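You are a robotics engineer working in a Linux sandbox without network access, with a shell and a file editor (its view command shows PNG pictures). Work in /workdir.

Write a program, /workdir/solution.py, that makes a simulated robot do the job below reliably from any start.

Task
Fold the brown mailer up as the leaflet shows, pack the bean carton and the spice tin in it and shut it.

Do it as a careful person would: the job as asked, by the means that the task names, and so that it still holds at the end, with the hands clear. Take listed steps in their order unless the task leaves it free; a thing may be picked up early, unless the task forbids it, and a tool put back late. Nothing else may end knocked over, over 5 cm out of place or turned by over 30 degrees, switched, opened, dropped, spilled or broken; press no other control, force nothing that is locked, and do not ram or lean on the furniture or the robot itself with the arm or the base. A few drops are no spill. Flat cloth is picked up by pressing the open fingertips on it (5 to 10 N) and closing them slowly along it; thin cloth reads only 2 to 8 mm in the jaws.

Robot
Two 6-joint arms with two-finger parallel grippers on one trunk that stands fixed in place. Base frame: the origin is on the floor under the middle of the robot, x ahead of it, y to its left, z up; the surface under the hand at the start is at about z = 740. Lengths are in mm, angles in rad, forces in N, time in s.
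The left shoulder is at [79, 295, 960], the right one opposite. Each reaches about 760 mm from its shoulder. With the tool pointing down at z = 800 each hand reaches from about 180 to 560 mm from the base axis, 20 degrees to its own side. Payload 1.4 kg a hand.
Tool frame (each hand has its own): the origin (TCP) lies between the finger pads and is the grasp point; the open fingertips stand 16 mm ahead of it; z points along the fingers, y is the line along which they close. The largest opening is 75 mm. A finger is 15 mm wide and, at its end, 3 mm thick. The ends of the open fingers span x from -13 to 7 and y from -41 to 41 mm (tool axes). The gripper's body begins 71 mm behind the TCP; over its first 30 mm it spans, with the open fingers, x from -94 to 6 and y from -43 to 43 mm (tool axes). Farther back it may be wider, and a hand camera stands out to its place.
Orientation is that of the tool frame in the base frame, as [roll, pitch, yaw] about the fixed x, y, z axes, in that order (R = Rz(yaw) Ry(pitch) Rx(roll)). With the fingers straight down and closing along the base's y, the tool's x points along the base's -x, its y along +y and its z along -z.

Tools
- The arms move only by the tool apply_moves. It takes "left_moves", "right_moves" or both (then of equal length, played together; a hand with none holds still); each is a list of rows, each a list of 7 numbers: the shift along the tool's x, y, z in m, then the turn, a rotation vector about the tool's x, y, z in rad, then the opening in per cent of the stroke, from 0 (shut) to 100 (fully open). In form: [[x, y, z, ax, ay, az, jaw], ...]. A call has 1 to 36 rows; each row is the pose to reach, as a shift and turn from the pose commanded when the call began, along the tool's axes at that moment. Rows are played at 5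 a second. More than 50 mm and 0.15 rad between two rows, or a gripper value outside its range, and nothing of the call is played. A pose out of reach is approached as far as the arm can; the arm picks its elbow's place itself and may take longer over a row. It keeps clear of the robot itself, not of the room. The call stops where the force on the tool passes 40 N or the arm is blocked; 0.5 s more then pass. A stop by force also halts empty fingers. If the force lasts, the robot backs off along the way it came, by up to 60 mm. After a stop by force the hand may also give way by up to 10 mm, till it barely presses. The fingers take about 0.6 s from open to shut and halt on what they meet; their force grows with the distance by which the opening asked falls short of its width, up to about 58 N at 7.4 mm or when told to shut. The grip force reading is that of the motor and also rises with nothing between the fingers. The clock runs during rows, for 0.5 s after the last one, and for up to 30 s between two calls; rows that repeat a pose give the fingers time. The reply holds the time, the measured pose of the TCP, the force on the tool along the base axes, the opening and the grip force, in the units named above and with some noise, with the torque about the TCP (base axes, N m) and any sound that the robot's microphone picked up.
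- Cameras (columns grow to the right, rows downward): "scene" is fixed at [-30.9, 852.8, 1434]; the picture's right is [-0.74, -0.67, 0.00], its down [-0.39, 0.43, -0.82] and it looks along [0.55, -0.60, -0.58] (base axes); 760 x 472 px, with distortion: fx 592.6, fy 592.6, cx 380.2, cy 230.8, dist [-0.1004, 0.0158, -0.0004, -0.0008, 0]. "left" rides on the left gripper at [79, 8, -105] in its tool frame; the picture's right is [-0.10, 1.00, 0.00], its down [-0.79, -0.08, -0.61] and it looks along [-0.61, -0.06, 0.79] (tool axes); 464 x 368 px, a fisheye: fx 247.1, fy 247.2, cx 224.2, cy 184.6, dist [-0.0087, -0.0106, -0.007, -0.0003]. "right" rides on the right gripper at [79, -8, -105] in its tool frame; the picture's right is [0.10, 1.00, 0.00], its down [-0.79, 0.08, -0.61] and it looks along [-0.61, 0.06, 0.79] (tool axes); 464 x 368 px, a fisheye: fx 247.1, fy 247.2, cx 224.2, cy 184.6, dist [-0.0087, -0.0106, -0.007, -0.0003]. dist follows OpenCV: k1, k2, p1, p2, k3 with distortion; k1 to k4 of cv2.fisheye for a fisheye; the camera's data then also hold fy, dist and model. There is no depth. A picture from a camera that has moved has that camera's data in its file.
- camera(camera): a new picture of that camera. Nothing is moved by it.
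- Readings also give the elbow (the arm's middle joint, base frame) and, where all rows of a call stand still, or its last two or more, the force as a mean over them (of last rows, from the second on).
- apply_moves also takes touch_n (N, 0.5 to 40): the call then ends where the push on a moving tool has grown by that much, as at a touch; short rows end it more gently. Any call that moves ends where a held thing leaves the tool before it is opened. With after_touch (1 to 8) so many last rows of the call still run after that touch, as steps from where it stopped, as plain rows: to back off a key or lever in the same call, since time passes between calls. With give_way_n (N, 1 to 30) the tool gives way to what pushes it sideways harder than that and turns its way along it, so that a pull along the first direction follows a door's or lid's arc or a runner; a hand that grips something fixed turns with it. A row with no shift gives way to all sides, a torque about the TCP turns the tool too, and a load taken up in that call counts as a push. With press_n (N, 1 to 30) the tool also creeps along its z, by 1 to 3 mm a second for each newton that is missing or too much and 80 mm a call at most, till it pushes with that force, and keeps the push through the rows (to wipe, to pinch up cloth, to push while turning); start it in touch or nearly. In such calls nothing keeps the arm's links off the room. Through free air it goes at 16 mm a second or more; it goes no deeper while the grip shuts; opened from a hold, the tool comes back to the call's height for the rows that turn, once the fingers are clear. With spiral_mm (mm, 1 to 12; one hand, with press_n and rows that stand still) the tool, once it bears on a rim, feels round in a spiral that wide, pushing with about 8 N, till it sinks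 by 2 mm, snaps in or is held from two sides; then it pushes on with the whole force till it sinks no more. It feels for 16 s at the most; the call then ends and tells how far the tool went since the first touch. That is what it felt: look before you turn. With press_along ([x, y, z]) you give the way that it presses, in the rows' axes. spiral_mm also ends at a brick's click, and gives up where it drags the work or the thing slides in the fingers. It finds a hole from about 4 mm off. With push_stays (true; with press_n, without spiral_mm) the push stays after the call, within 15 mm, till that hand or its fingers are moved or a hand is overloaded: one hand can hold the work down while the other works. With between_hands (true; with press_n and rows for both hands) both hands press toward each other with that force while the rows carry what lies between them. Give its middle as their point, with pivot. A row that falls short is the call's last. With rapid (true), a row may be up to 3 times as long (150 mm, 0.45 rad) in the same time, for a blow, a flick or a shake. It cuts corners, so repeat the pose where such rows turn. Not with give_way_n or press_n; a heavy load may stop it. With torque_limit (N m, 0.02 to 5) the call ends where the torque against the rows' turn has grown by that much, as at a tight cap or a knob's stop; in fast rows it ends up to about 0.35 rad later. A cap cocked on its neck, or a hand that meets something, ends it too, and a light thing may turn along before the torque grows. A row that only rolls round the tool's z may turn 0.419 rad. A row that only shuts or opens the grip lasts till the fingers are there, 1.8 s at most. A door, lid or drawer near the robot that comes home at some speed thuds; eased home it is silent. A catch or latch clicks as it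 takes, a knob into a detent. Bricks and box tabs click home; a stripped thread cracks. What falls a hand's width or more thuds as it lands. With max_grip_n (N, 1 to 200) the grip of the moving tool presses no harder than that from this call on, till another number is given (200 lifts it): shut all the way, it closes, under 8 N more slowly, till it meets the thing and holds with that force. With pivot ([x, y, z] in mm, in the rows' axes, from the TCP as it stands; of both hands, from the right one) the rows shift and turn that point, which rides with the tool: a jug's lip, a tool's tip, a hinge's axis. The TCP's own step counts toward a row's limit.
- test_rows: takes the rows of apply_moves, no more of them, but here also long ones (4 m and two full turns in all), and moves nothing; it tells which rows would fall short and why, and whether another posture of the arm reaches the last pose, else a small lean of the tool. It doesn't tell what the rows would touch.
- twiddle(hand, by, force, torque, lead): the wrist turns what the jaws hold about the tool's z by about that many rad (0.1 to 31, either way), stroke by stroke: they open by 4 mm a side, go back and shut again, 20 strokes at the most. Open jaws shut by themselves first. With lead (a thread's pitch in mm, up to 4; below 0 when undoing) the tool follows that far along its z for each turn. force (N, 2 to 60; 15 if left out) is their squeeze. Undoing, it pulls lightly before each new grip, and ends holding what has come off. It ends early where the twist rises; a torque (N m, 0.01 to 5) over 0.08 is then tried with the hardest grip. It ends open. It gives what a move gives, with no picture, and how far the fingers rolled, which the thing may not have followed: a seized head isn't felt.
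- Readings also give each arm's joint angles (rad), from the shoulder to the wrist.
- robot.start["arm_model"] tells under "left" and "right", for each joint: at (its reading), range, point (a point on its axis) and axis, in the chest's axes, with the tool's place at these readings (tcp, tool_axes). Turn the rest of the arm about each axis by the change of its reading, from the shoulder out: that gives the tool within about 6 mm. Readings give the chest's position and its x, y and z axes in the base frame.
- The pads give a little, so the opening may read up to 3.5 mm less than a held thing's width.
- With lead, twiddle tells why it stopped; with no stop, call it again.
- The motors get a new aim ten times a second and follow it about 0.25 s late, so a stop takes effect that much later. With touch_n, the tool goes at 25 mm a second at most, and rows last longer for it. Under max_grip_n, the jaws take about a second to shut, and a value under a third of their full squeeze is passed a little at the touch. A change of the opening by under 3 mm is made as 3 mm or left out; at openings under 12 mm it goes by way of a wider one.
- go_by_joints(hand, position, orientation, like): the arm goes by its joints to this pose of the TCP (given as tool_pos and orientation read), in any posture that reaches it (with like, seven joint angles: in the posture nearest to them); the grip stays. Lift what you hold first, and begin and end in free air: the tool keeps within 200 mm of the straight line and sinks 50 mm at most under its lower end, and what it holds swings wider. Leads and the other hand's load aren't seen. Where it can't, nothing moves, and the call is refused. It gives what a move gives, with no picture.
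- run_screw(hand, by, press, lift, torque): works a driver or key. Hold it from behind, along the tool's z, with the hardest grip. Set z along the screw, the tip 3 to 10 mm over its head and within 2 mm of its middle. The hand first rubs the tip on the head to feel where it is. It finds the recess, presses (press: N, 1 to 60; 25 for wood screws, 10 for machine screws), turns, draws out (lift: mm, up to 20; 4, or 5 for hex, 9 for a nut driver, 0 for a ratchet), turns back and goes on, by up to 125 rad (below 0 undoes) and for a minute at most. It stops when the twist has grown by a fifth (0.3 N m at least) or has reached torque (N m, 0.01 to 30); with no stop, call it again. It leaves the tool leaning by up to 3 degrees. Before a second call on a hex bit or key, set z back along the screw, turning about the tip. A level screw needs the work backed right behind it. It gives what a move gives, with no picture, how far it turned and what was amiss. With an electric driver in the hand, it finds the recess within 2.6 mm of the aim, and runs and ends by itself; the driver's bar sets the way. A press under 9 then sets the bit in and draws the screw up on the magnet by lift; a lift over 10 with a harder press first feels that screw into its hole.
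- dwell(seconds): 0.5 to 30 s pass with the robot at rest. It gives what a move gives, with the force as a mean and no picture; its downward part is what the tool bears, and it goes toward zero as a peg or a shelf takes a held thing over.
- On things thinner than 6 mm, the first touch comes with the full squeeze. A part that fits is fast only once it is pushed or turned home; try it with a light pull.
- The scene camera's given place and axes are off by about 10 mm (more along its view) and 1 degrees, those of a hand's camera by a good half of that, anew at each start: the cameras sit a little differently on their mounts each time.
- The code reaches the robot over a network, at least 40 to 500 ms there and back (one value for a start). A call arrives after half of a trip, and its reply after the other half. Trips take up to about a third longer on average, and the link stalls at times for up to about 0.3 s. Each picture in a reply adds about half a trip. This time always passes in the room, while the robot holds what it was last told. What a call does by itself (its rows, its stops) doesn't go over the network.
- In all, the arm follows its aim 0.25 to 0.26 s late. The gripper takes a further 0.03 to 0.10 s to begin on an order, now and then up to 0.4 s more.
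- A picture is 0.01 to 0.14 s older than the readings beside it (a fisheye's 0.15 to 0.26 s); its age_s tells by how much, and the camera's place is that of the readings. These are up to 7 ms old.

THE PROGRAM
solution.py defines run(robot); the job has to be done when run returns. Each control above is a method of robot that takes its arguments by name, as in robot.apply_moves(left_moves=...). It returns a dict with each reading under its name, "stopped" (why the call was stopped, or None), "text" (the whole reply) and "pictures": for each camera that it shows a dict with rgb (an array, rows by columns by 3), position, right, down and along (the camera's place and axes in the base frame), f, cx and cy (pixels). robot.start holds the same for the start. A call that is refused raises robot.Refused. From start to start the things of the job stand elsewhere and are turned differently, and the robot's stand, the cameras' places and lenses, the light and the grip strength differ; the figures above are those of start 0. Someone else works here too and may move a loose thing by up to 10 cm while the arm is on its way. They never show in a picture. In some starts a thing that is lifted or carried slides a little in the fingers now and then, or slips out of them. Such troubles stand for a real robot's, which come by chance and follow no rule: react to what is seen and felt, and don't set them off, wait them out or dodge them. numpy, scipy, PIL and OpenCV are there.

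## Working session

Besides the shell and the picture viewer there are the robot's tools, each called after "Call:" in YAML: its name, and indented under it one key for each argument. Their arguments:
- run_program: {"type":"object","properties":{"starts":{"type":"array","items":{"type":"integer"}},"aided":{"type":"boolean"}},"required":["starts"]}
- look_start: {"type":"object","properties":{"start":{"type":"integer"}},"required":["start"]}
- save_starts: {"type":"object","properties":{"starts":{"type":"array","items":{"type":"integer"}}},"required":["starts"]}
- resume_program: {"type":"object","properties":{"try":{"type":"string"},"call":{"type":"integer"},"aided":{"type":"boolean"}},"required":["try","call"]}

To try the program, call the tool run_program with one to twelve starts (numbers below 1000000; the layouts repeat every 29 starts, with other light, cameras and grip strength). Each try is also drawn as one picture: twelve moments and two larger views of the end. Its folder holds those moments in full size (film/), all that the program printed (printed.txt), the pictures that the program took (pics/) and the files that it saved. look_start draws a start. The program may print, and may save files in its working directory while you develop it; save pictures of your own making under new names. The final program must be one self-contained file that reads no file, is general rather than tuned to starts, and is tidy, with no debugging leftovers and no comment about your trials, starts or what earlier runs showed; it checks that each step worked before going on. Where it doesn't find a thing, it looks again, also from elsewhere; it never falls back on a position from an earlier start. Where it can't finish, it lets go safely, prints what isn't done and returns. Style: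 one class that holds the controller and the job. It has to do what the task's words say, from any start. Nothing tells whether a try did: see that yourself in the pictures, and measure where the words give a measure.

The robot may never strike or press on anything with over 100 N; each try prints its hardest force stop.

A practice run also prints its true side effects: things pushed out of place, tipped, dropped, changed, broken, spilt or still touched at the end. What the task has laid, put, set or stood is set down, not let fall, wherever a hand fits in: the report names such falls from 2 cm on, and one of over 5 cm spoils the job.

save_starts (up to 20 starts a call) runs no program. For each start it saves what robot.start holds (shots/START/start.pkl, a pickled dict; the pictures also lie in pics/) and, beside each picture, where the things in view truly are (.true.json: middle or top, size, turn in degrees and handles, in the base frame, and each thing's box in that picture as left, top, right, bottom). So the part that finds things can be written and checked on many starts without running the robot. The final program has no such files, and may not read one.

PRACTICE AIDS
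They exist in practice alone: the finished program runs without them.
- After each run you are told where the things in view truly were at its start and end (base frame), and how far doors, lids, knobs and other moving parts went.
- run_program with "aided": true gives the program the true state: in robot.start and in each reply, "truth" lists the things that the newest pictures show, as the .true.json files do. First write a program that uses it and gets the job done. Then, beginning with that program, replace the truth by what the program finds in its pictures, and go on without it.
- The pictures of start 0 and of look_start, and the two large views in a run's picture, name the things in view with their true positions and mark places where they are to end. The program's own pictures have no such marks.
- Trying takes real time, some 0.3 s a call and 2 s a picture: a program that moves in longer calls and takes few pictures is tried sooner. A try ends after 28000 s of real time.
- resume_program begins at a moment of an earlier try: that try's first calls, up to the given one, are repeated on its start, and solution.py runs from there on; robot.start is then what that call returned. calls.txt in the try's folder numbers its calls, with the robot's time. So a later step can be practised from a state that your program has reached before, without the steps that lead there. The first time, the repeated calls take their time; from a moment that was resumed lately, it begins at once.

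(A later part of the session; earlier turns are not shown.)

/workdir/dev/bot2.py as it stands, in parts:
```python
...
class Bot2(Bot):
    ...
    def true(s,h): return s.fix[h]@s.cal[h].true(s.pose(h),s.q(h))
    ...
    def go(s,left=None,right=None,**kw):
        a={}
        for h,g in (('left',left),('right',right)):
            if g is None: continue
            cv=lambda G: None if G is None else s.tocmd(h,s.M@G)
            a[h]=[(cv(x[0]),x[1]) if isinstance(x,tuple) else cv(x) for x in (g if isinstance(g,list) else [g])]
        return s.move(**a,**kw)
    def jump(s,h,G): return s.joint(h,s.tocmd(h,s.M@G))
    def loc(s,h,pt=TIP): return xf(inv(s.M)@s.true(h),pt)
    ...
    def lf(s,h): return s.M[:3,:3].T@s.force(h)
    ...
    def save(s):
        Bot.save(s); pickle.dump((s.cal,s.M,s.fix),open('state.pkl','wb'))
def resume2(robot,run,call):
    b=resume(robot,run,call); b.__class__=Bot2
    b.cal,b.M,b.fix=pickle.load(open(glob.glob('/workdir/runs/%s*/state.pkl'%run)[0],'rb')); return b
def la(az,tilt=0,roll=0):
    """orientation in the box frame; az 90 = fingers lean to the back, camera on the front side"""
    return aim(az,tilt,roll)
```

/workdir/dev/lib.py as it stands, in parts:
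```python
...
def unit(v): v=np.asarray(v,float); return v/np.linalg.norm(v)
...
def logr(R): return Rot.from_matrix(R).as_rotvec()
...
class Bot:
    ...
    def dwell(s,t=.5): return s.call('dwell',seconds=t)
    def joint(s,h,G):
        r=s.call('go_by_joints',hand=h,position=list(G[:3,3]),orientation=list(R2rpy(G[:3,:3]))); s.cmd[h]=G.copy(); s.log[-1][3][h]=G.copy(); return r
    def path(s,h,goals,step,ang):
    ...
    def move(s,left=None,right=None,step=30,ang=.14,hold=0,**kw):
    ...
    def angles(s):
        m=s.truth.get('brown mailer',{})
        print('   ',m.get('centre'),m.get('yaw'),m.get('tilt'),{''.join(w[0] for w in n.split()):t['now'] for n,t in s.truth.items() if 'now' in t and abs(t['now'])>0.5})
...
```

```bash
cd /workdir; ls start0/pics pics shots/0 runs/013_start12 runs/013_start12/pics; cat runs/013_start12/printed.txt | head -80; cat dev/mont.py; python3 -c "
import json
d=json.load(open('shots/0/000_scene.true.json')) if False else None
"; ls shots/0/* | head
```

```text
pics:

runs/013_start12:
calls.txt
film
film.png
log.pkl
pics
printed.txt
solution.py
state.pkl

runs/013_start12/pics:
000_left.json
000_left.png
000_right.json
000_right.png
000_scene.json
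000_scene.png
003_left.json
003_left.png
007_left.json
007_left.png
011_left.json
011_left.png
014_left.json
014_left.png
018_left.json
018_left.png
023_right.json
023_right.png
026_right.json
026_right.png
030_right.json
030_right.png
034_right.json
034_right.png
038_right.json
038_right.png
044_left.json
044_left.png
047_left.json
047_left.png
050_right.json
050_right.png
054_right.json
054_right.png
057_right.json
057_right.png
063_right.json
063_right.png
066_right.json
066_right.png
069_right.json
069_right.png
077_right.json
077_right.png
081_right.json
081_right.png
084_right.json
084_right.png
090_right.json
090_right.png
093_right.json
093_right.png
096_right.json
096_right.png
102_right.json
102_right.png
105_right.json
105_right.png
108_right.json
108_right.png

shots/0:
pics
start.pkl

start0/pics:
000_left.json
000_left.png
000_right.json
000_right.png
000_scene.json
000_scene.png
left 5 [ 1.18  0.07  0.95 -0.8   1.59 -1.88] [ 3.94  2.22 -0.21  0.01 -0.01  0.01]
right 5 [ 0.94  0.17  0.61 -0.47  1.81  1.99] [  7.75   3.35 -17.31  -0.01   0.01  -0.  ]
[ 0.13 -4.56  0.  ]
(array([-52.4 ,   0.05,  12.51]), array([-0.64,  0.89,  0.96]), 244)
[-51.9   -2.11  -0.44] [-1.97 -2.72  9.72] (array([-52.73,  -0.62,   1.73]), array([-0.83,  1.49,  2.17]), 221)
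CALL 38
pad15 down [246.85   0.37   0.25] [-0.6  -0.33  1.16]
  push [239.5   -0.63  -0.26] [ 3.11 -1.78  3.22] (array([241.7 ,  -0.34,  -0.59]), array([ 2.2 ,  0.29, -0.34]), 185)
  up [237.53   0.1   20.25] [ 3.29  0.25 -1.7 ]
    [376.0, -12.0, 741.0] -94.0 0 {'riw': 2.9, 'rwt': 3.3, 'row': 5.0}
    [376.0, -12.0, 741.0] -94.0 0 {'riw': 0.8, 'rwt': 0.7}
pad35 down [247.34  -1.67   0.96] [ 1.15 -0.53  5.18]
  push [244.94  -2.37   0.56] [11.54  2.58 16.58] (array([246.91,  -1.57,   0.95]), array([1.97, 0.8 , 0.4 ]), 278)
  up [238.73  -0.86  17.18] [ 4.16 -0.59 -2.  ]
    [376.0, -12.0, 741.0] -94.0 0 {'riw': 2.6, 'rwt': 2.9, 'row': 3.8}
    [376.0, -12.0, 741.0] -94.0 0 {'riw': 0.9, 'rwt': 0.8}
    [376.0, -12.0, 741.0] -94.0 0 {}
edge10 down [246.18  -3.74  -0.03] [ 1.2  -2.62  6.8 ]
  push [243.61  -4.23  -1.08] [12.82 -1.62 20.33] (array([246.58,  -3.46,  -0.57]), array([2.97, 0.77, 0.51]), 97)
  up [230.7   -0.04  21.31] [ 0.62  1.15 -1.4 ]
    [376.0, -12.0, 741.0] -94.0 0 {}
    [376.0, -12.0, 741.0] -94.0 0 {}
edge30 down [246.     0.45   3.61] [ 6.29 -0.57 10.62]
  push [236.05   0.97   3.32] [17.24 -2.27 18.4 ] (array([238.6 ,   1.74,   4.69]), array([2.54, 0.76, 1.37]), 129)
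  up [230.14   0.14  20.27] [ 0.44  2.14 -1.3 ]
    [377.0, -12.0, 741.0] -94.0 0 {}
    [377.0, -12.0, 741.0] -94.0 0 {}
vert down [245.04  -2.29  -0.23] [-0.3  -2.72  3.37]
  push [238.47  -2.07   0.04] [ 3.05 -2.78  1.87] (array([241.62,  -1.75,  -0.34]), array([ 3.15,  0.32, -0.38]), 165)
  up [236.71  -1.76  19.5 ] [ 2.56  0.59 -2.  ]
    [377.0, -12.0, 741.0] -94.0 0 {'riw': 3.0, 'rwt': 3.4, 'row': 4.6}
    [377.0, -12.0, 741.0] -94.0 0 {'riw': 0.8, 'rwt': 0.7}
import sys,cv2,glob,numpy as np
# mont.py run pattern scale cols [from] [to]
run,pat,sc,cols=sys.argv[1],sys.argv[2],float(sys.argv[3]),int(sys.argv[4])
d=glob.glob('/workdir/runs/%s*'%run)[0]
fs=sorted(f for p in pat.split(',') for f in glob.glob(d+'/'+p))
a=int(sys.argv[5]) if len(sys.argv)>5 else 0; z=int(sys.argv[6]) if len(sys.argv)>6 else None
fs=fs[a:z]; ims=[]
for f in fs:
    i=cv2.imread(f); i=cv2.resize(i,None,fx=sc,fy=sc,interpolation=cv2.INTER_CUBIC if sc>1 else cv2.INTER_AREA)
    if ('left' in f or 'right' in f) and '/pics/' in f: i=i[::-1,::-1].copy()
    cv2.putText(i,f.split('/')[-1][:-4],(5,18),0,.6,(0,0,255),2); ims.append(i)
H=max(i.shape[0] for i in ims);W=max(i.shape[1] for i in ims)
ims=[cv2.copyMakeBorder(i,0,H-i.shape[0],0,W-i.shape[1],0) for i in ims]
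while len(ims)%cols: ims.append(ims[0]*0)
cv2.imwrite('/workdir/tmp/m.png',np.vstack([np.hstack(ims[i:i+cols]) for i in range(0,len(ims),cols)]))
shots/0/start.pkl

shots/0/pics:
000_left.json
000_left.png
000_left.true.json
000_right.json
000_right.png
000_right.true.json
000_scene.json
```

View /workdir/start0/pics/000_scene.png

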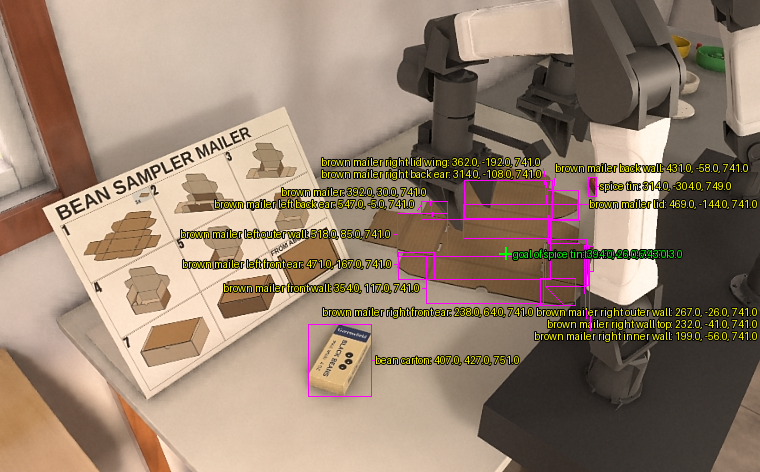

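```bash
cd /workdir; python3 -c "
import json
d=json.load(open('shots/12/pics/000_scene.true.json'))
for t in (d if isinstance(d,list) else d.get('things',d)): print(json.dumps(t)[:420])
"; cat runs/013_start12/solution.py; sed -n 30,45p runs/013_start12/calls.txt | cut -c1-200
```

```text
{"name": "brown mailer", "centre": [376.0, -12.0, 741.0], "size": [206.0, 123.0, 3.0], "yaw": -94.0, "tilt": 0, "foot_top_z": [740.0, 743.0], "box": [302, 287, 419, 403]}
{"name": "bean carton", "centre": [499.0, 350.0, 751.0], "size": [110.0, 55.0, 23.0], "yaw": -21.0, "tilt": 0, "foot_top_z": [740.0, 763.0], "box": [280, 178, 334, 212]}
{"name": "brown mailer inside", "top": [380.0, -13.0, 743.0], "size": [162.0, 96.0], "yaw": -94.0}
{"name": "spice tin", "centre": [559.0, -252.0, 749.0], "size": [76.0, 50.0, 18.0], "yaw": -167.0, "tilt": 0, "foot_top_z": [740.0, 758.0], "box": [500, 355, 546, 403]}
{"name": "brown mailer right inner wall", "centre": [361.0, -223.0, 741.0], "handles": [[360.0, -249.0, 741.0]], "moves": "turns", "axis": [-1.0, 0.07, 0.0], "pivot": [364.0, -190.0, 741.0], "now": 0.0, "shut_open": [90.0, 0.0], "box": [394, 400, 465, 444]}
{"name": "brown mailer right wall top", "centre": [364.0, -187.0, 741.0], "moves": "turns", "axis": [-1.0, 0.07, 0.0], "pivot": [364.0, -183.0, 741.0], "now": 0.0, "shut_open": [90.0, 0.0], "box": [389, 398, 442, 432]}
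{"name": "brown mailer right outer wall", "centre": [367.0, -149.0, 741.0], "moves": "turns", "axis": [-1.0, 0.07, 0.0], "pivot": [369.0, -115.0, 741.0], "now": 0.0, "shut_open": [90.0, 0.0], "box": [360, 367, 443, 430]}
{"name": "brown mailer right front ear", "centre": [273.0, -133.0, 741.0], "handles": [[276.0, -155.0, 741.0]], "moves": "turns", "axis": [-1.0, 0.07, 0.0], "pivot": [273.0, -105.0, 741.0], "now": -0.0, "shut_open": [90.0, 0.0], "box": [354, 402, 374, 427]}
{"name": "brown mailer left inner wall", "centre": [391.0, 199.0, 741.0], "handles": [[393.0, 225.0, 741.0]], "moves": "turns", "axis": [1.0, -0.07, 0.0], "pivot": [389.0, 165.0, 741.0], "now": 0.0, "shut_open": [90.0, 0.0], "box": [271, 243, 337, 289]}
{"name": "brown mailer right back ear", "centre": [461.0, -146.0, 741.0], "handles": [[456.0, -168.0, 741.0]], "moves": "turns", "axis": [-1.0, 0.07, 0.0], "pivot": [465.0, -119.0, 741.0], "now": 0.0, "shut_open": [90.0, 0.0], "box": [419, 348, 459, 389]}
{"name": "brown mailer left wall top", "centre": [388.0, 162.0, 741.0], "moves": "turns", "axis": [1.0, -0.07, 0.0], "pivot": [388.0, 159.0, 741.0], "now": 0.0, "shut_open": [90.0, 0.0], "box": [285, 263, 337, 292]}
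{"name": "brown mailer left front ear", "centre": [291.0, 122.0, 741.0], "handles": [[297.0, 143.0, 741.0]], "moves": "turns", "axis": [1.0, -0.07, 0.0], "pivot": [287.0, 94.0, 741.0], "now": -0.0, "shut_open": [90.0, 0.0], "box": [265, 299, 302, 335]}
import sys; sys.path.insert(0,'/workdir/dev')
from bot2 import *
def run(robot):
    b=Bot2(robot); b.setup(); b.calibrate()
    b.move(left=(None,0),right=(None,0),hold=2,max_grip_n=20)
    RL=la(30,25)
    b.jump('left',at(RL,[-50,0,40])); b.go(left=at(RL,[-50,0,10]),hold=2); print(b.look('left'))
    b.go(left=at(RL,[-50,0,-3]),step=4,hold=2); print(b.loc('left'),b.lf('left'),b.look('left'))
    print('CALL',b.n); b.save()
    def attempt(name,R,pt,jaw,pre=10,rise=1.5):
        b.jump('right',at(R,[246,0,40],pt))
        b.go(right=(at(R,[246,0,8],pt),jaw),hold=3); b.look('right',pt,True)
        b.go(right=at(R,[246,0,-1.5],pt),step=4,hold=2); print(name,'down',b.loc('right',pt),b.lf('right'))
        b.go(right=at(R,[242-pre,0,-1.5],pt),step=4,hold=2); print('  push',b.loc('right',pt),b.lf('right'),b.look('right',pt))
        b.go(right=[at(R,[242-pre-z*z/150,0,z],pt) for z in np.arange(0,24,rise)]); print('  up',b.loc('right',pt),b.lf('right')); b.angles()
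        b.pic('right')
        b.go(right=b.lby('right',[40,0,0])); b.angles()
        b.go(right=b.lby('right',[0,0,40]))
        Rf=la(90)
        if b.truth['right inner wall']['now']+b.truth['right wall top']['now']>1.5:
            b.go(right=[(at(Rf,[225,0,60]),0),at(Rf,[225,0,1])],step=15,hold=2); b.go(right=at(Rf,[225,0,40])); b.angles()
    attempt('pad15',la(90)@Rx(-15),A(5,-37.5,16),100)
    attempt('pad35',la(90)@Rx(-35),A(5,-37.5,16),100)
    attempt('edge10',la(0,-10),A(7,0,16),0)
    attempt('edge30',la(0,-30),A(7,0,16),0)
    attempt('vert',la(90,0),A(5,3,16),0)
    b.save()
30 37.4 s apply_moves
31 37.8 s camera
32 39.6 s go_by_joints
33 46.6 s apply_moves
34 48.0 s go_by_joints
35 49.7 s apply_moves
36 50.1 s camera
37 52.3 s apply_moves
38 52.7 s camera
39 54.2 s go_by_joints
40 56.1 s apply_moves
41 56.4 s camera
42 58.6 s apply_moves
43 60.7 s apply_moves
44 61.0 s camera
45 65.3 s apply_moves
```

View /workdir/runs/014_start12/film.png

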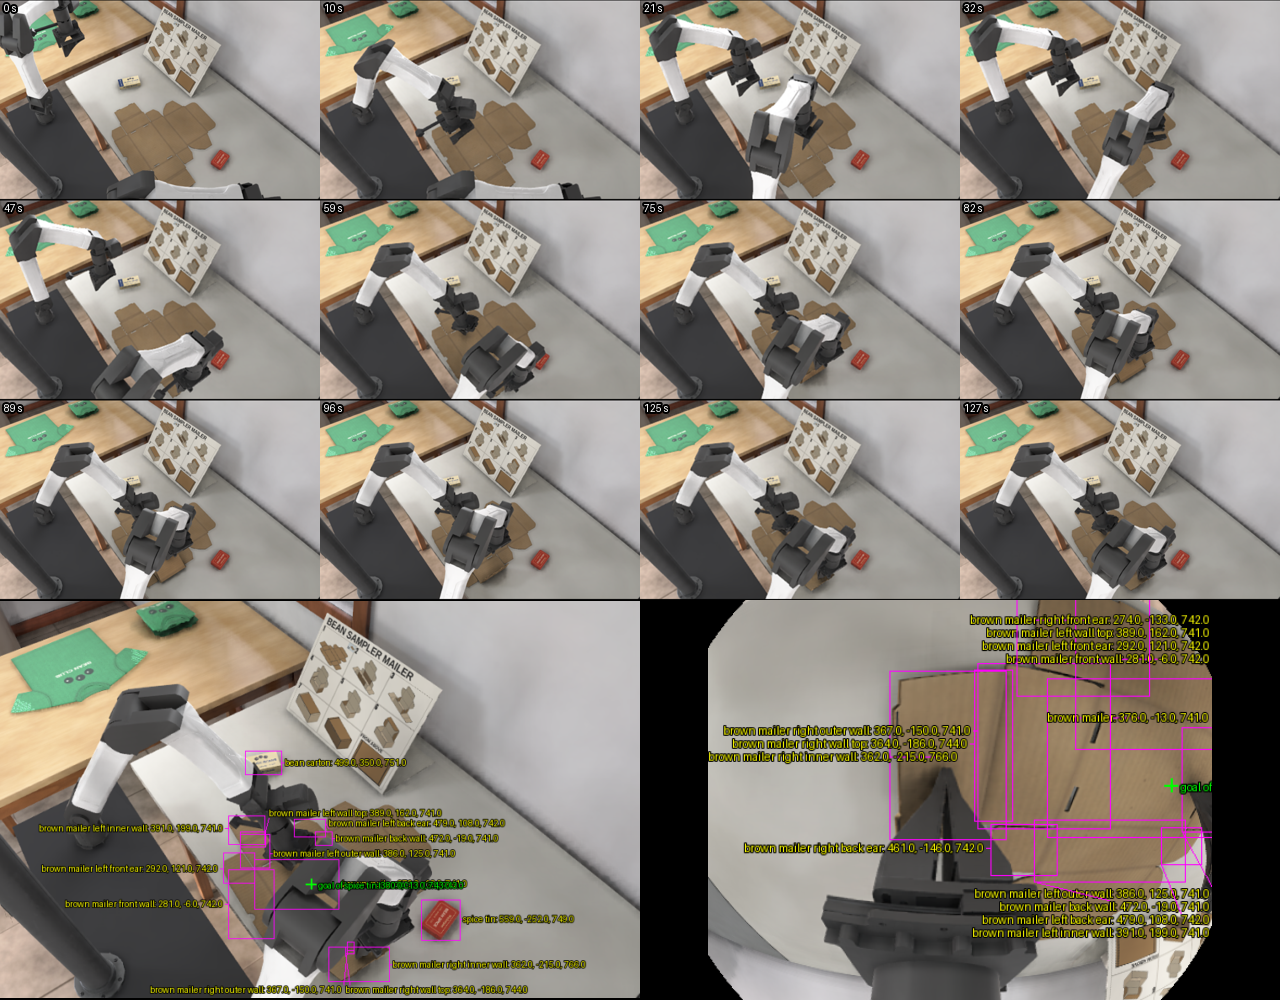

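```bash
cd /workdir; cat > solution.py <<'E'
import sys; sys.path.insert(0,'/workdir/dev')
from bot2 import *
def run(robot):
    b=resume2(robot,'013',38); b.fix['right']=np.eye(4)
    RL=la(10,45)
    b.go(left=[at(la(30,25),[-50,0,25]),at(RL,[45,40,15])],hold=2); b.go(left=at(RL,[45,40,-5]),step=4,hold=1); print(b.loc('left'),b.lf('left'))
    R,pt,jaw=la(180,0),A(5,0,16),0; X=50
    b.jump('right',at(R,[X,-136,40],pt))
    b.go(right=(at(R,[X,-136,8],pt),jaw),hold=3)
    b.go(right=at(R,[X,-136,-4],pt),step=4,hold=2); print(b.loc('right',pt),b.lf('right'))
    b.go(right=[at(R,[X,-121,-3],pt)]+[at(R,[X,-121,z],pt) for z in np.arange(-3,3,.5)],step=4,hold=0); print(b.loc('right',pt),b.lf('right'))
    P=lambda r,a: at(R,[X,-61.6-r*np.cos(np.radians(a)),r*np.sin(np.radians(a))],pt)
    b.go(right=[P(59,a) for a in np.arange(4,21,2)]); b.angles()
    if b.truth['front wall']['now']<3: b.save(); return
    for a in (30,40,50,60):
        b.go(right=P(58,a),step=4); print(a,b.loc('right',pt),b.lf('right'),end=''); b.angles()
    print('CALL',b.n)
    for a in (70,90,110,130,150,160,170):
        b.go(right=[P(50,x) for x in np.arange(50,a+1,10)],step=12,hold=2); print(a,b.loc('right',pt),b.lf('right'),end=''); b.angles()
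        b.go(right=[P(50,x) for x in np.arange(a,9,-10)],step=20,hold=2); b.angles()
        if a in (90,130): b.dwell(10); b.angles()
    b.dwell(5); b.angles(); b.dwell(20); b.angles()
    b.save()
E
```

```text
(no output)
```

Call:
resume_program:
  try: "013_start12"
  call: 38
  aided: true

```text
start 12: the program ran to its end; ended at 69 s after 7 calls; force stops 0; side effects: sampler is still touched; sampler front is still touched; picture: runs/017_start12/film.png
truly, at the start (base frame, mm): brown mailer middle [376.0, -12.0, 741.0], turned -94.0 degrees; bean carton middle [499.0, 350.0, 751.0], turned -21.0 degrees; brown mailer inside top [380.0, -13.0, 743.0], turned -94.0 degrees; spice tin middle [559.0, -252.0, 749.0], turned -167.0 degrees; brown mailer right inner wall middle [361.0, -223.0, 741.0], turned to 0.0 degrees (shut 90.0, open 0.0); brown mailer right wall top middle [364.0, -187.0, 741.0], turned to 0.0 degrees (shut 90.0, open 0.0); brown mailer right outer wall middle [367.0, -149.0, 741.0], turned to 0.0 degrees (shut 90.0, open 0.0); brown mailer right front ear middle [273.0, -133.0, 741.0], turned to -0.0 degrees (shut 90.0, open 0.0); brown mailer left inner wall middle [391.0, 199.0, 741.0], turned to 0.0 degrees (shut 90.0, open 0.0); brown mailer right back ear middle [461.0, -146.0, 741.0], turned to 0.0 degrees (shut 90.0, open 0.0); brown mailer left wall top middle [388.0, 162.0, 741.0], turned to 0.0 degrees (shut 90.0, open 0.0); brown mailer left front ear middle [291.0, 122.0, 741.0], turned to -0.0 degrees (shut 90.0, open 0.0)
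truly, at the end (base frame, mm): brown mailer middle [381.0, -17.0, 742.0], turned -94.0 degrees; bean carton middle [499.0, 350.0, 751.0], turned -21.0 degrees; brown mailer inside top [385.0, -17.0, 743.0], turned -94.0 degrees; spice tin middle [559.0, -252.0, 749.0], turned -167.0 degrees; brown mailer front wall middle [286.0, -10.0, 742.0], turned to 0.0 degrees (shut 90.0, open 0.0); brown mailer back wall middle [477.0, -24.0, 741.0], turned to 0.0 degrees (shut 90.0, open 0.0); brown mailer right front ear middle [279.0, -138.0, 742.0], turned to 0.0 degrees (shut 90.0, open 0.0); brown mailer right back ear middle [466.0, -151.0, 742.0], turned to 0.0 degrees (shut 90.0, open 0.0); brown mailer right outer wall middle [372.0, -154.0, 742.0], turned to 0.0 degrees (shut 90.0, open 0.0); brown mailer right wall top middle [369.0, -191.0, 742.0], turned to -0.0 degrees (shut 90.0, open 0.0); brown mailer lid middle [570.0, -30.0, 741.0], turned to 0.0 degrees (shut 90.0, open 0.0); brown mailer left back ear middle [484.0, 104.0, 742.0], turned to 0.0 degrees (shut 90.0, open 0.0); brown mailer left outer wall middle [391.0, 120.0, 742.0], turned to -0.0 degrees (shut 90.0, open 0.0); brown mailer right lid wing middle [563.0, -147.0, 742.0], turned to 0.0 degrees (shut 90.0, open 0.0); brown mailer left front ear middle [296.0, 117.0, 742.0], turned to 0.0 degrees (shut 90.0, open 0.0); brown mailer right inner wall middle [367.0, -228.0, 742.0], turned to -0.0 degrees (shut 90.0, open 0.0)
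truly, parts that move: brown mailer right inner wall turns from 90 (shut) to 0 (open) degrees: 0 at the start, 0 to 0 on the way, -0 at the end; brown mailer right wall top turns from 90 (shut) to 0 (open) degrees: 0 at the start, 0 to 0 on the way, -0 at the end; brown mailer right outer wall turns from 90 (shut) to 0 (open) degrees: 0 at the start, 0 to 0 on the way, 0 at the end; brown mailer right front ear turns from 90 (shut) to 0 (open) degrees: -0 at the start, -0 to -0 on the way, 0 at the end; brown mailer left inner wall turns from 90 (shut) to 0 (open) degrees: 0 at the start, 0 to 0 on the way, -0 at the end; brown mailer right back ear turns from 90 (shut) to 0 (open) degrees: 0 at the start, 0 to 0 on the way, 0 at the end; brown mailer left wall top turns from 90 (shut) to 0 (open) degrees: 0 at the start, 0 to 0 on the way, 0 at the end; brown mailer left front ear turns from 90 (shut) to 0 (open) degrees: -0 at the start, -0 to -0 on the way, 0 at the end
[47.4  41.34  0.9 ] [-2.61 -2.7   7.1 ]
[  52.05 -135.92   -0.79] [ 1.11 -0.59  7.77]
[  52.05 -126.84    0.53] [ 0.5  -1.37 -0.7 ]
  [45] ['right hand out of reach, approached as far as the arm can: row 2 (row 2: the arm would meet the other arm; sho']
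    [381.0, -17.0, 742.0] -94.0 0 {}
```

```bash
cd /workdir; python3 -c "
import pickle
L=pickle.load(open('runs/017_start12/log.pkl','rb'))
for n,kw,r,c in L[39:]:
    m=[t for t in r.get('truth',[]) if t['name']=='brown mailer']
    print(n,m and m[0]['centre'], r.get('left_tool_pos'),r.get('left_wrist_force'),r.get('right_tool_pos'),r.get('right_wrist_force'))
print(L[-1][2]['text'])
"
```

```text
apply_moves [376.0, -12.0, 741.0] [411.7, -47.9, 774.9] [-1.2, 1.7, 0.7] [298.8, -281.1, 899.8] [1.1, 0.8, -0.9]
apply_moves [378.0, -17.0, 741.0] [413.7, -52.2, 761.0] [-2.5, 2.8, 7.1] [298.8, -281.1, 899.8] [0.6, -0.2, -0.8]
go_by_joints [378.0, -17.0, 741.0] [415.5, -53.5, 761.4] [-2.1, 2.1, 4.5] [233.8, -48.0, 799.9] [-1.4, -1.1, -0.1]
apply_moves [378.0, -17.0, 741.0] [415.6, -53.7, 761.4] [-1.7, 0.2, 4.0] [235.7, -44.6, 767.3] [-0.4, -0.1, 1.4]
apply_moves [378.0, -17.0, 741.0] [415.6, -53.8, 761.4] [-1.3, 1.2, 3.4] [235.2, -46.1, 757.2] [-1.3, -1.4, 8.3]
apply_moves [381.0, -17.0, 742.0] [415.6, -54.5, 761.5] [-1.7, 1.6, 3.7] [244.8, -46.9, 758.6] [-1.4, -0.4, -0.7]
apply_moves [381.0, -17.0, 742.0] [415.6, -54.5, 761.5] [-0.2, 0.3, 4.2] [244.9, -46.9, 758.7] [-1.7, -0.8, -0.3]
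t: 68.5
left_tool_pos: [415.6, -54.5, 761.5]
left_orientation: [-3.101, 0.824, 1.724]
left_wrist_force: [-0.2, 0.3, 4.2]
left_torque: [0.02, 0.04, 0.04]
left_finger_gap: 0.0
left_grip_force: 41.1
left_joint angles: [0.646, 0.81, 0.0, 1.772, -0.073, 1.0, -0.599]
left_elbow: [229.1, 173.0, 1142.0]
right_tool_pos: [244.9, -46.9, 758.7]
right_orientation: [3.093, 0.015, -1.637]
right_wrist_force: [-1.7, -0.8, -0.3]
right_torque: [0.0, 0.02, 0.0]
right_finger_gap: 0.0
right_grip_force: 0.1
right_joint angles: [0.984, 0.62, 0.0, 1.962, 0.572, 1.52, -0.52]
right_elbow: [155.9, -156.0, 1174.8]
right hand out of reach, approached as far as the arm can: row 2 (row 2: the arm would meet the other arm; short by 4.0 mm and 0.0 rad)
right joints allow a turn about the tool's z of: [0.0, -0.698]
chest position: [-0.2, 0.0, 959.8]
chest axes: [[1.0, 0.0, 0.0001], [0.0, 1.0, 0.0], [-0.0001, 0.0, 1.0]]
```

View /workdir/runs/017_start12/film.png

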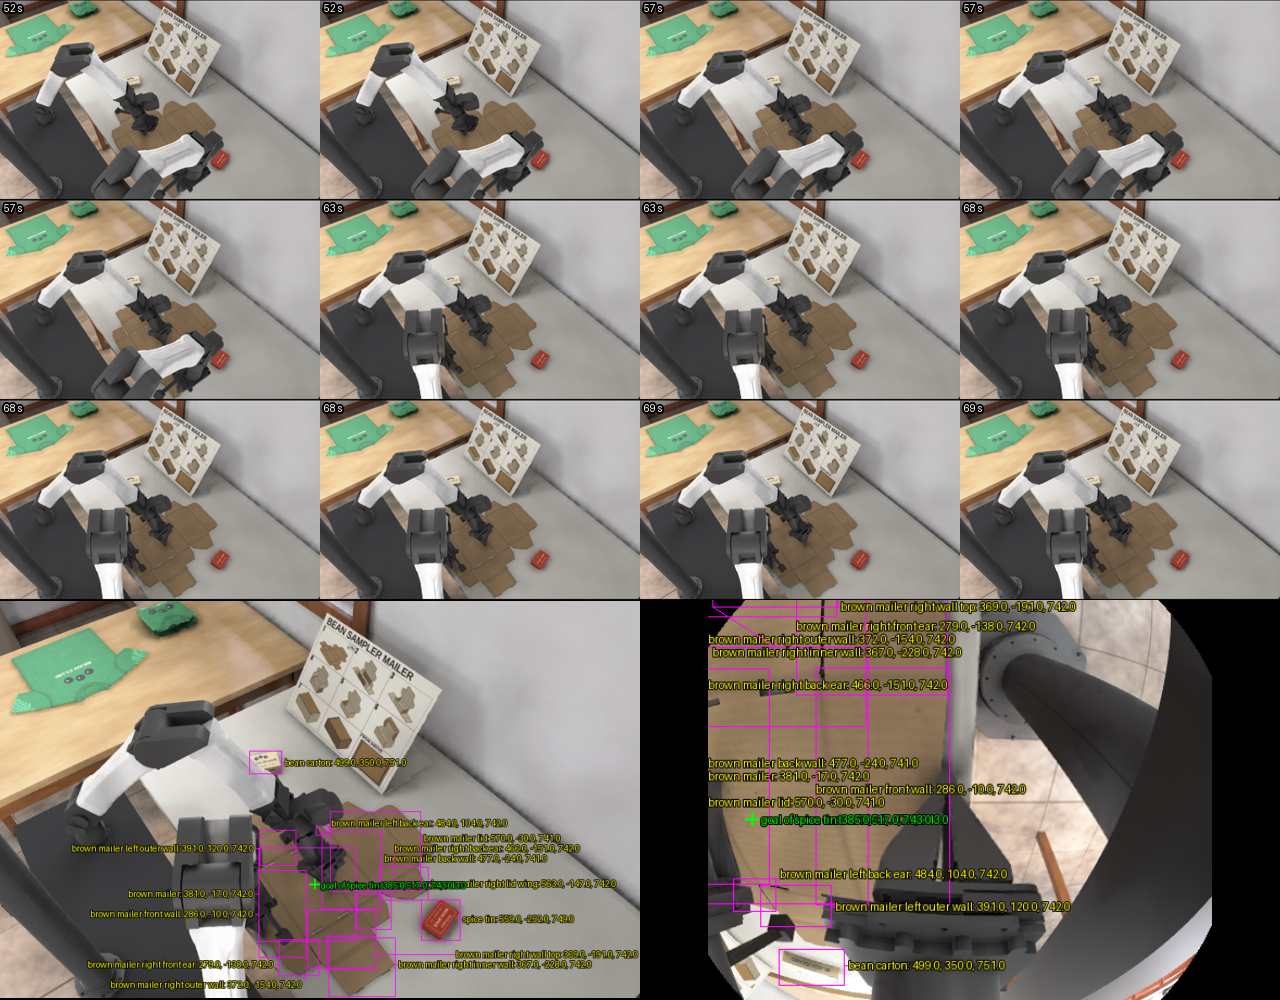

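```bash
cd /workdir; cat > solution.py <<'E'
import sys; sys.path.insert(0,'/workdir/dev')
from bot2 import *
def run(robot):
    b=resume2(robot,'013',38); b.fix['right']=np.eye(4)
    RL=la(60,15); X=-25
    b.go(left=[at(la(30,25),[-50,0,25]),at(RL,[X,100,12])],hold=2)
    R,pt,jaw=la(180,0),A(5,0,16),0
    b.jump('right',at(R,[X,-136,40],pt))
    b.go(right=(at(R,[X,-136,8],pt),jaw),hold=3)
    b.go(left=at(RL,[X,100,-10]),step=4,hold=1); print(b.loc('left'),b.lf('left')); b.angles()
    b.go(right=at(R,[X,-136,-4],pt),step=4,hold=2); print(b.loc('right',pt),b.lf('right'))
    b.go(right=[at(R,[X,-121,-3],pt)]+[at(R,[X,-121,z],pt) for z in np.arange(-3,3,.5)],step=4,hold=0); print(b.loc('right',pt),b.lf('right'),b.lf('left'))
    P=lambda r,a: at(R,[X,-61.6-r*np.cos(np.radians(a)),r*np.sin(np.radians(a))],pt)
    b.go(right=[P(59,a) for a in np.arange(4,21,2)]); b.angles()
    if b.truth['front wall']['now']<3: b.save(); return
    for a in (30,40,50,60):
        b.go(right=P(58,a),step=4); print(a,b.loc('right',pt),b.lf('right'),end=''); b.angles()
    print('CALL',b.n)
    for a in (70,90,110,130,150,160,170):
        b.go(right=[P(50,x) for x in np.arange(50,a+1,10)],step=12,hold=2); print(a,b.loc('right',pt),b.lf('right'),end=''); b.angles()
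        b.go(right=[P(50,x) for x in np.arange(a,9,-10)],step=20,hold=2); b.angles()
        if a in (90,130): b.dwell(10); b.angles()
    b.dwell(5); b.angles(); b.dwell(20); b.angles()
    b.save()
E
```

```text
(no output)
```

Call:
resume_program:
  try: "013_start12"
  call: 38
  aided: true

```text
start 12: the program crashed; ended at 56 s after 2 calls; force stops 0; side effects: none; picture: runs/018_start12/film.png
truly, at the start (base frame, mm): brown mailer middle [376.0, -12.0, 741.0], turned -94.0 degrees; bean carton middle [499.0, 350.0, 751.0], turned -21.0 degrees; brown mailer inside top [380.0, -13.0, 743.0], turned -94.0 degrees; spice tin middle [559.0, -252.0, 749.0], turned -167.0 degrees; brown mailer right inner wall middle [361.0, -223.0, 741.0], turned to 0.0 degrees (shut 90.0, open 0.0); brown mailer right wall top middle [364.0, -187.0, 741.0], turned to 0.0 degrees (shut 90.0, open 0.0); brown mailer right outer wall middle [367.0, -149.0, 741.0], turned to 0.0 degrees (shut 90.0, open 0.0); brown mailer right front ear middle [273.0, -133.0, 741.0], turned to -0.0 degrees (shut 90.0, open 0.0); brown mailer left inner wall middle [391.0, 199.0, 741.0], turned to 0.0 degrees (shut 90.0, open 0.0); brown mailer right back ear middle [461.0, -146.0, 741.0], turned to 0.0 degrees (shut 90.0, open 0.0); brown mailer left wall top middle [388.0, 162.0, 741.0], turned to 0.0 degrees (shut 90.0, open 0.0); brown mailer left front ear middle [291.0, 122.0, 741.0], turned to -0.0 degrees (shut 90.0, open 0.0)
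truly, at the end (base frame, mm): brown mailer middle [376.0, -12.0, 742.0], turned -94.0 degrees; bean carton middle [499.0, 350.0, 751.0], turned -21.0 degrees; brown mailer inside top [380.0, -13.0, 743.0], turned -94.0 degrees; spice tin middle [559.0, -252.0, 749.0], turned -167.0 degrees; brown mailer back wall middle [472.0, -19.0, 742.0], turned to -0.0 degrees (shut 90.0, open 0.0); brown mailer lid middle [565.0, -26.0, 741.0], turned to 0.0 degrees (shut 90.0, open 0.0); brown mailer left back ear middle [479.0, 108.0, 742.0], turned to 0.0 degrees (shut 90.0, open 0.0); brown mailer left lid wing middle [574.0, 92.0, 742.0], turned to 0.0 degrees (shut 90.0, open 0.0); brown mailer left outer wall middle [386.0, 125.0, 742.0], turned to 0.0 degrees (shut 90.0, open 0.0); brown mailer right back ear middle [461.0, -146.0, 742.0], turned to 0.0 degrees (shut 90.0, open 0.0); brown mailer right lid wing middle [557.0, -143.0, 741.0], turned to 0.0 degrees (shut 90.0, open 0.0); brown mailer right inner wall middle [361.0, -223.0, 742.0], turned to -0.0 degrees (shut 90.0, open 0.0); brown mailer tuck flap middle [655.0, -32.0, 741.0], turned to 0.0 degrees (shut 90.0, open 0.0); brown mailer left wall top middle [388.0, 162.0, 742.0], turned to -0.0 degrees (shut 90.0, open 0.0); brown mailer right outer wall middle [367.0, -149.0, 742.0], turned to 0.0 degrees (shut 90.0, open 0.0); brown mailer right wall top middle [364.0, -187.0, 742.0], turned to -0.0 degrees (shut 90.0, open 0.0)
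truly, parts that move: brown mailer right inner wall turns from 90 (shut) to 0 (open) degrees: 0 at the start, 0 to 0 on the way, -0 at the end; brown mailer right wall top turns from 90 (shut) to 0 (open) degrees: 0 at the start, 0 to 0 on the way, -0 at the end; brown mailer right outer wall turns from 90 (shut) to 0 (open) degrees: 0 at the start, 0 to 0 on the way, 0 at the end; brown mailer right front ear turns from 90 (shut) to 0 (open) degrees: -0 at the start, -0 to -0 on the way, -0 at the end; brown mailer left inner wall turns from 90 (shut) to 0 (open) degrees: 0 at the start, 0 to 0 on the way, -0 at the end; brown mailer right back ear turns from 90 (shut) to 0 (open) degrees: 0 at the start, 0 to 0 on the way, 0 at the end; brown mailer left wall top turns from 90 (shut) to 0 (open) degrees: 0 at the start, 0 to 0 on the way, -0 at the end; brown mailer left front ear turns from 90 (shut) to 0 (open) degrees: -0 at the start, -0 to -0 on the way, 0 at the end
Traceback (most recent call last):
  File "solution.py", line 8, in run
    b.jump('right',at(R,[X,-136,40],pt))
    ~~~~~~^^^^^^^^^^^^^^^^^^^^^^^^^^^^^^
  File "/workdir/dev/bot2.py", line 23, in jump
    def jump(s,h,G): return s.joint(h,s.tocmd(h,s.M@G))
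                            ~~~~~~~^^^^^^^^^^^^^^^^^^^^
  File "/workdir/dev/lib.py", line 94, in joint
    r=s.call('go_by_joints',hand=h,position=list(G[:3,3]),orientation=list(R2rpy(G[:3,:3]))); s.cmd[h]=G.copy(); s.log[-1][3][h]=G.copy(); return r
  File "/workdir/dev/lib.py", line 86, in call
    r=getattr(s.r,name)(**kw); s.n+=1; s.note(r,name,kw); return r
Refused: it found no way there; nothing moved
```

```bash
cd /workdir; cat > solution.py <<'E'
import sys; sys.path.insert(0,'/workdir/dev')
from bot2 import *
def rows(C,Gs): return [[float(x) for x in [*((inv(C)@G)[:3,3]/1000),*logr((inv(C)@G)[:3,:3]),0]] for G in Gs]
def run(robot):
    b=Bot(robot)
    for h in b.kin:
        M,pt,ax=b.kin[h].fk(A(0,.7,1.4,.87,1.57,0),links=True); print(M,pt,ax)
    L=T(aim(0,0),[330,60,800]); Rr=T(aim(0,0),[330,-260,800])
    t=time.time()
    r=robot.test_rows(left_moves=rows(b.cmd['left'],[L]*5),right_moves=rows(b.cmd['right'],[Rr,T(aim(0,0),[330,30,800]),Rr,T(aim(0,0),[330,10,800]),Rr]))
    print(time.time()-t,r)
    r=robot.test_rows(left_moves=rows(b.cmd['left'],[L]*2),right_moves=rows(b.cmd['right'],[Rr,T(aim(0,0),[330,30,800])]))
    print(time.time()-t,r)
    r=robot.test_rows(left_moves=rows(b.cmd['left'],[L]*16),right_moves=rows(b.cmd['right'],[Rr]+[T(aim(0,0),[330,y,800]) for y in range(-140,0,10)]+[Rr]))
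    print(time.time()-t,r)
E
```

```text
(no output)
```

Call:
run_program:
  starts: [12]

```text
start 12: the program ran to its end; ended at 1 s after 3 calls; force stops 0; side effects: none; picture: runs/019_start12/film.png
truly, at the start (base frame, mm): brown mailer middle [376.0, -12.0, 741.0], turned -94.0 degrees; bean carton middle [499.0, 350.0, 751.0], turned -21.0 degrees; brown mailer inside top [380.0, -13.0, 743.0], turned -94.0 degrees; spice tin middle [559.0, -252.0, 749.0], turned -167.0 degrees; brown mailer right inner wall middle [361.0, -223.0, 741.0], turned to 0.0 degrees (shut 90.0, open 0.0); brown mailer right wall top middle [364.0, -187.0, 741.0], turned to 0.0 degrees (shut 90.0, open 0.0); brown mailer right outer wall middle [367.0, -149.0, 741.0], turned to 0.0 degrees (shut 90.0, open 0.0); brown mailer right front ear middle [273.0, -133.0, 741.0], turned to -0.0 degrees (shut 90.0, open 0.0); brown mailer left inner wall middle [391.0, 199.0, 741.0], turned to 0.0 degrees (shut 90.0, open 0.0); brown mailer right back ear middle [461.0, -146.0, 741.0], turned to 0.0 degrees (shut 90.0, open 0.0); brown mailer left wall top middle [388.0, 162.0, 741.0], turned to 0.0 degrees (shut 90.0, open 0.0); brown mailer left front ear middle [291.0, 122.0, 741.0], turned to -0.0 degrees (shut 90.0, open 0.0)
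truly, at the end (base frame, mm): brown mailer middle [376.0, -12.0, 741.0], turned -94.0 degrees; bean carton middle [499.0, 350.0, 751.0], turned -21.0 degrees; brown mailer inside top [380.0, -13.0, 743.0], turned -94.0 degrees; spice tin middle [559.0, -252.0, 749.0], turned -167.0 degrees; brown mailer right inner wall middle [361.0, -223.0, 741.0], turned to 0.0 degrees (shut 90.0, open 0.0); brown mailer right wall top middle [364.0, -187.0, 741.0], turned to 0.0 degrees (shut 90.0, open 0.0); brown mailer right outer wall middle [367.0, -149.0, 741.0], turned to 0.0 degrees (shut 90.0, open 0.0); brown mailer right front ear middle [273.0, -133.0, 741.0], turned to -0.0 degrees (shut 90.0, open 0.0); brown mailer left inner wall middle [391.0, 199.0, 741.0], turned to 0.0 degrees (shut 90.0, open 0.0); brown mailer right back ear middle [461.0, -146.0, 741.0], turned to 0.0 degrees (shut 90.0, open 0.0); brown mailer left wall top middle [388.0, 162.0, 741.0], turned to 0.0 degrees (shut 90.0, open 0.0); brown mailer left front ear middle [291.0, 122.0, 741.0], turned to -0.0 degrees (shut 90.0, open 0.0)
truly, parts that move: brown mailer right inner wall turns from 90 (shut) to 0 (open) degrees: 0 at the start, 0 to 0 on the way, 0 at the end; brown mailer right wall top turns from 90 (shut) to 0 (open) degrees: 0 at the start, 0 to 0 on the way, 0 at the end; brown mailer right outer wall turns from 90 (shut) to 0 (open) degrees: 0 at the start, 0 to 0 on the way, 0 at the end; brown mailer right front ear turns from 90 (shut) to 0 (open) degrees: -0 at the start, -0 to -0 on the way, -0 at the end; brown mailer left inner wall turns from 90 (shut) to 0 (open) degrees: 0 at the start, 0 to 0 on the way, 0 at the end; brown mailer right back ear turns from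 90 (shut) to 0 (open) degrees: 0 at the start, 0 to 0 on the way, 0 at the end; brown mailer left wall top turns from 90 (shut) to 0 (open) degrees: 0 at the start, 0 to 0 on the way, 0 at the end; brown mailer left front ear turns from 90 (shut) to 0 (open) degrees: -0 at the start, -0 to -0 on the way, -0 at the end
[[ -0.99   0.     0.17 489.59]
 [ -0.     1.    -0.   299.87]
 [ -0.17  -0.    -0.99 845.77]
 [  0.     0.     0.     1.  ]] [[  60.    300.    919.1 ]
 [  79.97  300.02  960.  ]
 [ 250.1   299.95 1161.9 ]
 [ 491.87  299.98 1090.07]
 [ 543.49  299.99 1023.87]
 [ 510.5   299.96  982.37]] [[ 0.    0.   -1.  ]
 [ 0.    1.    0.  ]
 [ 0.    1.   -0.  ]
 [ 0.    1.    0.  ]
 [ 0.99 -0.    0.17]
 [-0.17  0.    0.99]]
[[  -0.99   -0.      0.17  489.49]
 [   0.      1.      0.   -299.88]
 [  -0.17    0.     -0.99  845.63]
 [   0.      0.      0.      1.  ]] [[  60.   -300.    919.1 ]
 [  80.   -300.01  960.  ]
 [ 250.13 -299.98 1161.92]
 [ 491.91 -300.01 1089.96]
 [ 543.38 -300.1  1023.83]
 [ 510.56 -300.    982.26]] [[ 0.    0.    1.  ]
 [ 0.    1.    0.  ]
 [ 0.    1.    0.  ]
 [ 0.    1.   -0.  ]
 [-0.99  0.   -0.17]
 [ 0.17  0.   -0.99]]
0.39644837379455566 {'stopped': None, 'text': 'right hand would fall short: row 2, 3, 4, 5 (row 2: the arm would meet the other arm; short by 123.0 mm and 0.0 rad; another posture of the arm reaches the last pose)', 'right hand would fall short': 'row 2, 3, 4, 5 (row 2: the arm would meet the other arm; short by 123.0 mm and 0.0 rad; another posture of the arm reaches the last pose)', 'pictures': {}}
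0.6420588493347168 {'stopped': None, 'text': 'right hand would fall short: row 2 (row 2: the arm would meet the other arm; short by 123.0 mm and 0.0 rad; another posture of the arm reaches the last pose)', 'right hand would fall short': 'row 2 (row 2: the arm would meet the other arm; short by 123.0 mm and 0.0 rad; another posture of the arm reaches the last pose)', 'pictures': {}}
1.028855800628662 {'stopped': None, 'text': 'right hand would fall short: row 7, 8, 9, 10, 11, 12, 13, 14, 15, 16 (row 7: the arm would meet the other arm; short by 5.0 mm and 0.0 rad; another posture of the arm reaches the last pose)', 'right hand would fall short': 'row 7, 8, 9, 10, 11, 12, 13, 14, 15, 16 (row 7: the arm would meet the other arm; short by 5.0 mm and 0.0 rad; another posture of the arm reaches the last pose)', 'pictures': {}}
```

```bash
cd /workdir; cat > solution.py <<'E'
import sys,re; sys.path.insert(0,'/workdir/dev')
from bot2 import *
def rows(C,Gs): return [[float(x) for x in [*((inv(C)@G)[:3,3]/1000),*logr((inv(C)@G)[:3,:3]),0]] for G in Gs]
def run(robot):
    b=Bot(robot); rng=np.random.default_rng(1); out=[]
    b.move(left=(None,0),right=(None,0),hold=2)
    home={h:T(aim(-sg*20,10),[330,sg*330,850]) for h,sg in (('left',1),('right',-1))}
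    for h in home: b.joint(h,home[h])
    def ori(h,p):
        sg=1 if h=='left' else -1; rad=np.degrees(np.arctan2(p[1]-sg*300,p[0]-60))
        az=rng.uniform(-100,100); tl=rng.uniform(-15,70)*(rng.random()<.75)
        return aim(rad+az,tl,az+rng.uniform(-115,115))
    t0=time.time()
    while time.time()-t0<1100:
        a,o=(('left','right'),('right','left'))[rng.integers(2)]; sg=1 if a=='left' else -1
        p=A(rng.uniform(220,480),sg*rng.uniform(-120,150),rng.uniform(750,860)); La=T(ori(a,p),p)
        qa,e=b.kin[a].ik(La)
        if e>.1: continue
        p2=p+rng.normal(0,1,3)*[50,20,30]; p2[2]=max(p2[2],750); R2=ori(o,p2)
        d=unit(A(rng.normal(0,.6),-sg,abs(rng.normal(0,.3)))); S=T(R2,p2+d*300); G=T(R2,p2)
        q1,e1=b.kin[o].ik(S)
        if e1>.1: continue
        q2,e2=b.kin[o].ik(T(R2,p2+d*100),q1)
        if e2>.1: continue
        try: r=robot.test_rows(**{a+'_moves':rows(b.cmd[a],[La,La]),o+'_moves':rows(b.cmd[o],[S,G])})
        except robot.Refused as x: print(x); continue
        out.append((a,La,qa,S,G,q2,r['text']))
    pickle.dump(out,open('coll.pkl','wb')); print(len(out))
E
```

```text
(no output)
```

Call:
run_program:
  starts: [12]
  aided: true

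```text
start 12: the program ran to its end; ended at 1208 s after 3027 calls; force stops 0; side effects: none; picture: runs/020_start12/film.png
truly, at the start (base frame, mm): brown mailer middle [376.0, -12.0, 741.0], turned -94.0 degrees; bean carton middle [499.0, 350.0, 751.0], turned -21.0 degrees; brown mailer inside top [380.0, -13.0, 743.0], turned -94.0 degrees; spice tin middle [559.0, -252.0, 749.0], turned -167.0 degrees; brown mailer right inner wall middle [361.0, -223.0, 741.0], turned to 0.0 degrees (shut 90.0, open 0.0); brown mailer right wall top middle [364.0, -187.0, 741.0], turned to 0.0 degrees (shut 90.0, open 0.0); brown mailer right outer wall middle [367.0, -149.0, 741.0], turned to 0.0 degrees (shut 90.0, open 0.0); brown mailer right front ear middle [273.0, -133.0, 741.0], turned to -0.0 degrees (shut 90.0, open 0.0); brown mailer left inner wall middle [391.0, 199.0, 741.0], turned to 0.0 degrees (shut 90.0, open 0.0); brown mailer right back ear middle [461.0, -146.0, 741.0], turned to 0.0 degrees (shut 90.0, open 0.0); brown mailer left wall top middle [388.0, 162.0, 741.0], turned to 0.0 degrees (shut 90.0, open 0.0); brown mailer left front ear middle [291.0, 122.0, 741.0], turned to -0.0 degrees (shut 90.0, open 0.0)
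truly, at the end (base frame, mm): brown mailer middle [376.0, -12.0, 741.0], turned -94.0 degrees; bean carton middle [499.0, 350.0, 751.0], turned -21.0 degrees; brown mailer inside top [380.0, -13.0, 743.0], turned -94.0 degrees; spice tin middle [559.0, -252.0, 749.0], turned -167.0 degrees; brown mailer right inner wall middle [361.0, -223.0, 741.0], turned to 0.0 degrees (shut 90.0, open 0.0); brown mailer left inner wall middle [391.0, 199.0, 741.0], turned to 0.0 degrees (shut 90.0, open 0.0); brown mailer right wall top middle [364.0, -187.0, 741.0], turned to 0.0 degrees (shut 90.0, open 0.0); brown mailer left wall top middle [388.0, 162.0, 741.0], turned to 0.0 degrees (shut 90.0, open 0.0); brown mailer right outer wall middle [367.0, -149.0, 741.0], turned to 0.0 degrees (shut 90.0, open 0.0); brown mailer right front ear middle [273.0, -133.0, 741.0], turned to -0.0 degrees (shut 90.0, open 0.0); brown mailer left front ear middle [291.0, 122.0, 741.0], turned to -0.0 degrees (shut 90.0, open 0.0); brown mailer left outer wall middle [386.0, 125.0, 741.0], turned to 0.0 degrees (shut 90.0, open 0.0); brown mailer right back ear middle [461.0, -146.0, 741.0], turned to 0.0 degrees (shut 90.0, open 0.0); brown mailer left back ear middle [479.0, 108.0, 741.0], turned to 0.0 degrees (shut 90.0, open 0.0); brown mailer right lid wing middle [557.0, -143.0, 741.0], turned to 0.0 degrees (shut 90.0, open 0.0); brown mailer front wall middle [281.0, -6.0, 741.0], turned to 0.0 degrees (shut 90.0, open 0.0)
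truly, parts that move: brown mailer right inner wall turns from 90 (shut) to 0 (open) degrees: 0 at the start, 0 to 0 on the way, 0 at the end; brown mailer right wall top turns from 90 (shut) to 0 (open) degrees: 0 at the start, 0 to 0 on the way, 0 at the end; brown mailer right outer wall turns from 90 (shut) to 0 (open) degrees: 0 at the start, 0 to 0 on the way, 0 at the end; brown mailer right front ear turns from 90 (shut) to 0 (open) degrees: -0 at the start, -0 to -0 on the way, -0 at the end; brown mailer left inner wall turns from 90 (shut) to 0 (open) degrees: 0 at the start, 0 to 0 on the way, 0 at the end; brown mailer right back ear turns from 90 (shut) to 0 (open) degrees: 0 at the start, 0 to 0 on the way, 0 at the end; brown mailer left wall top turns from 90 (shut) to 0 (open) degrees: 0 at the start, 0 to 0 on the way, 0 at the end; brown mailer left front ear turns from 90 (shut) to 0 (open) degrees: -0 at the start, -0 to -0 on the way, -0 at the end
3024
```

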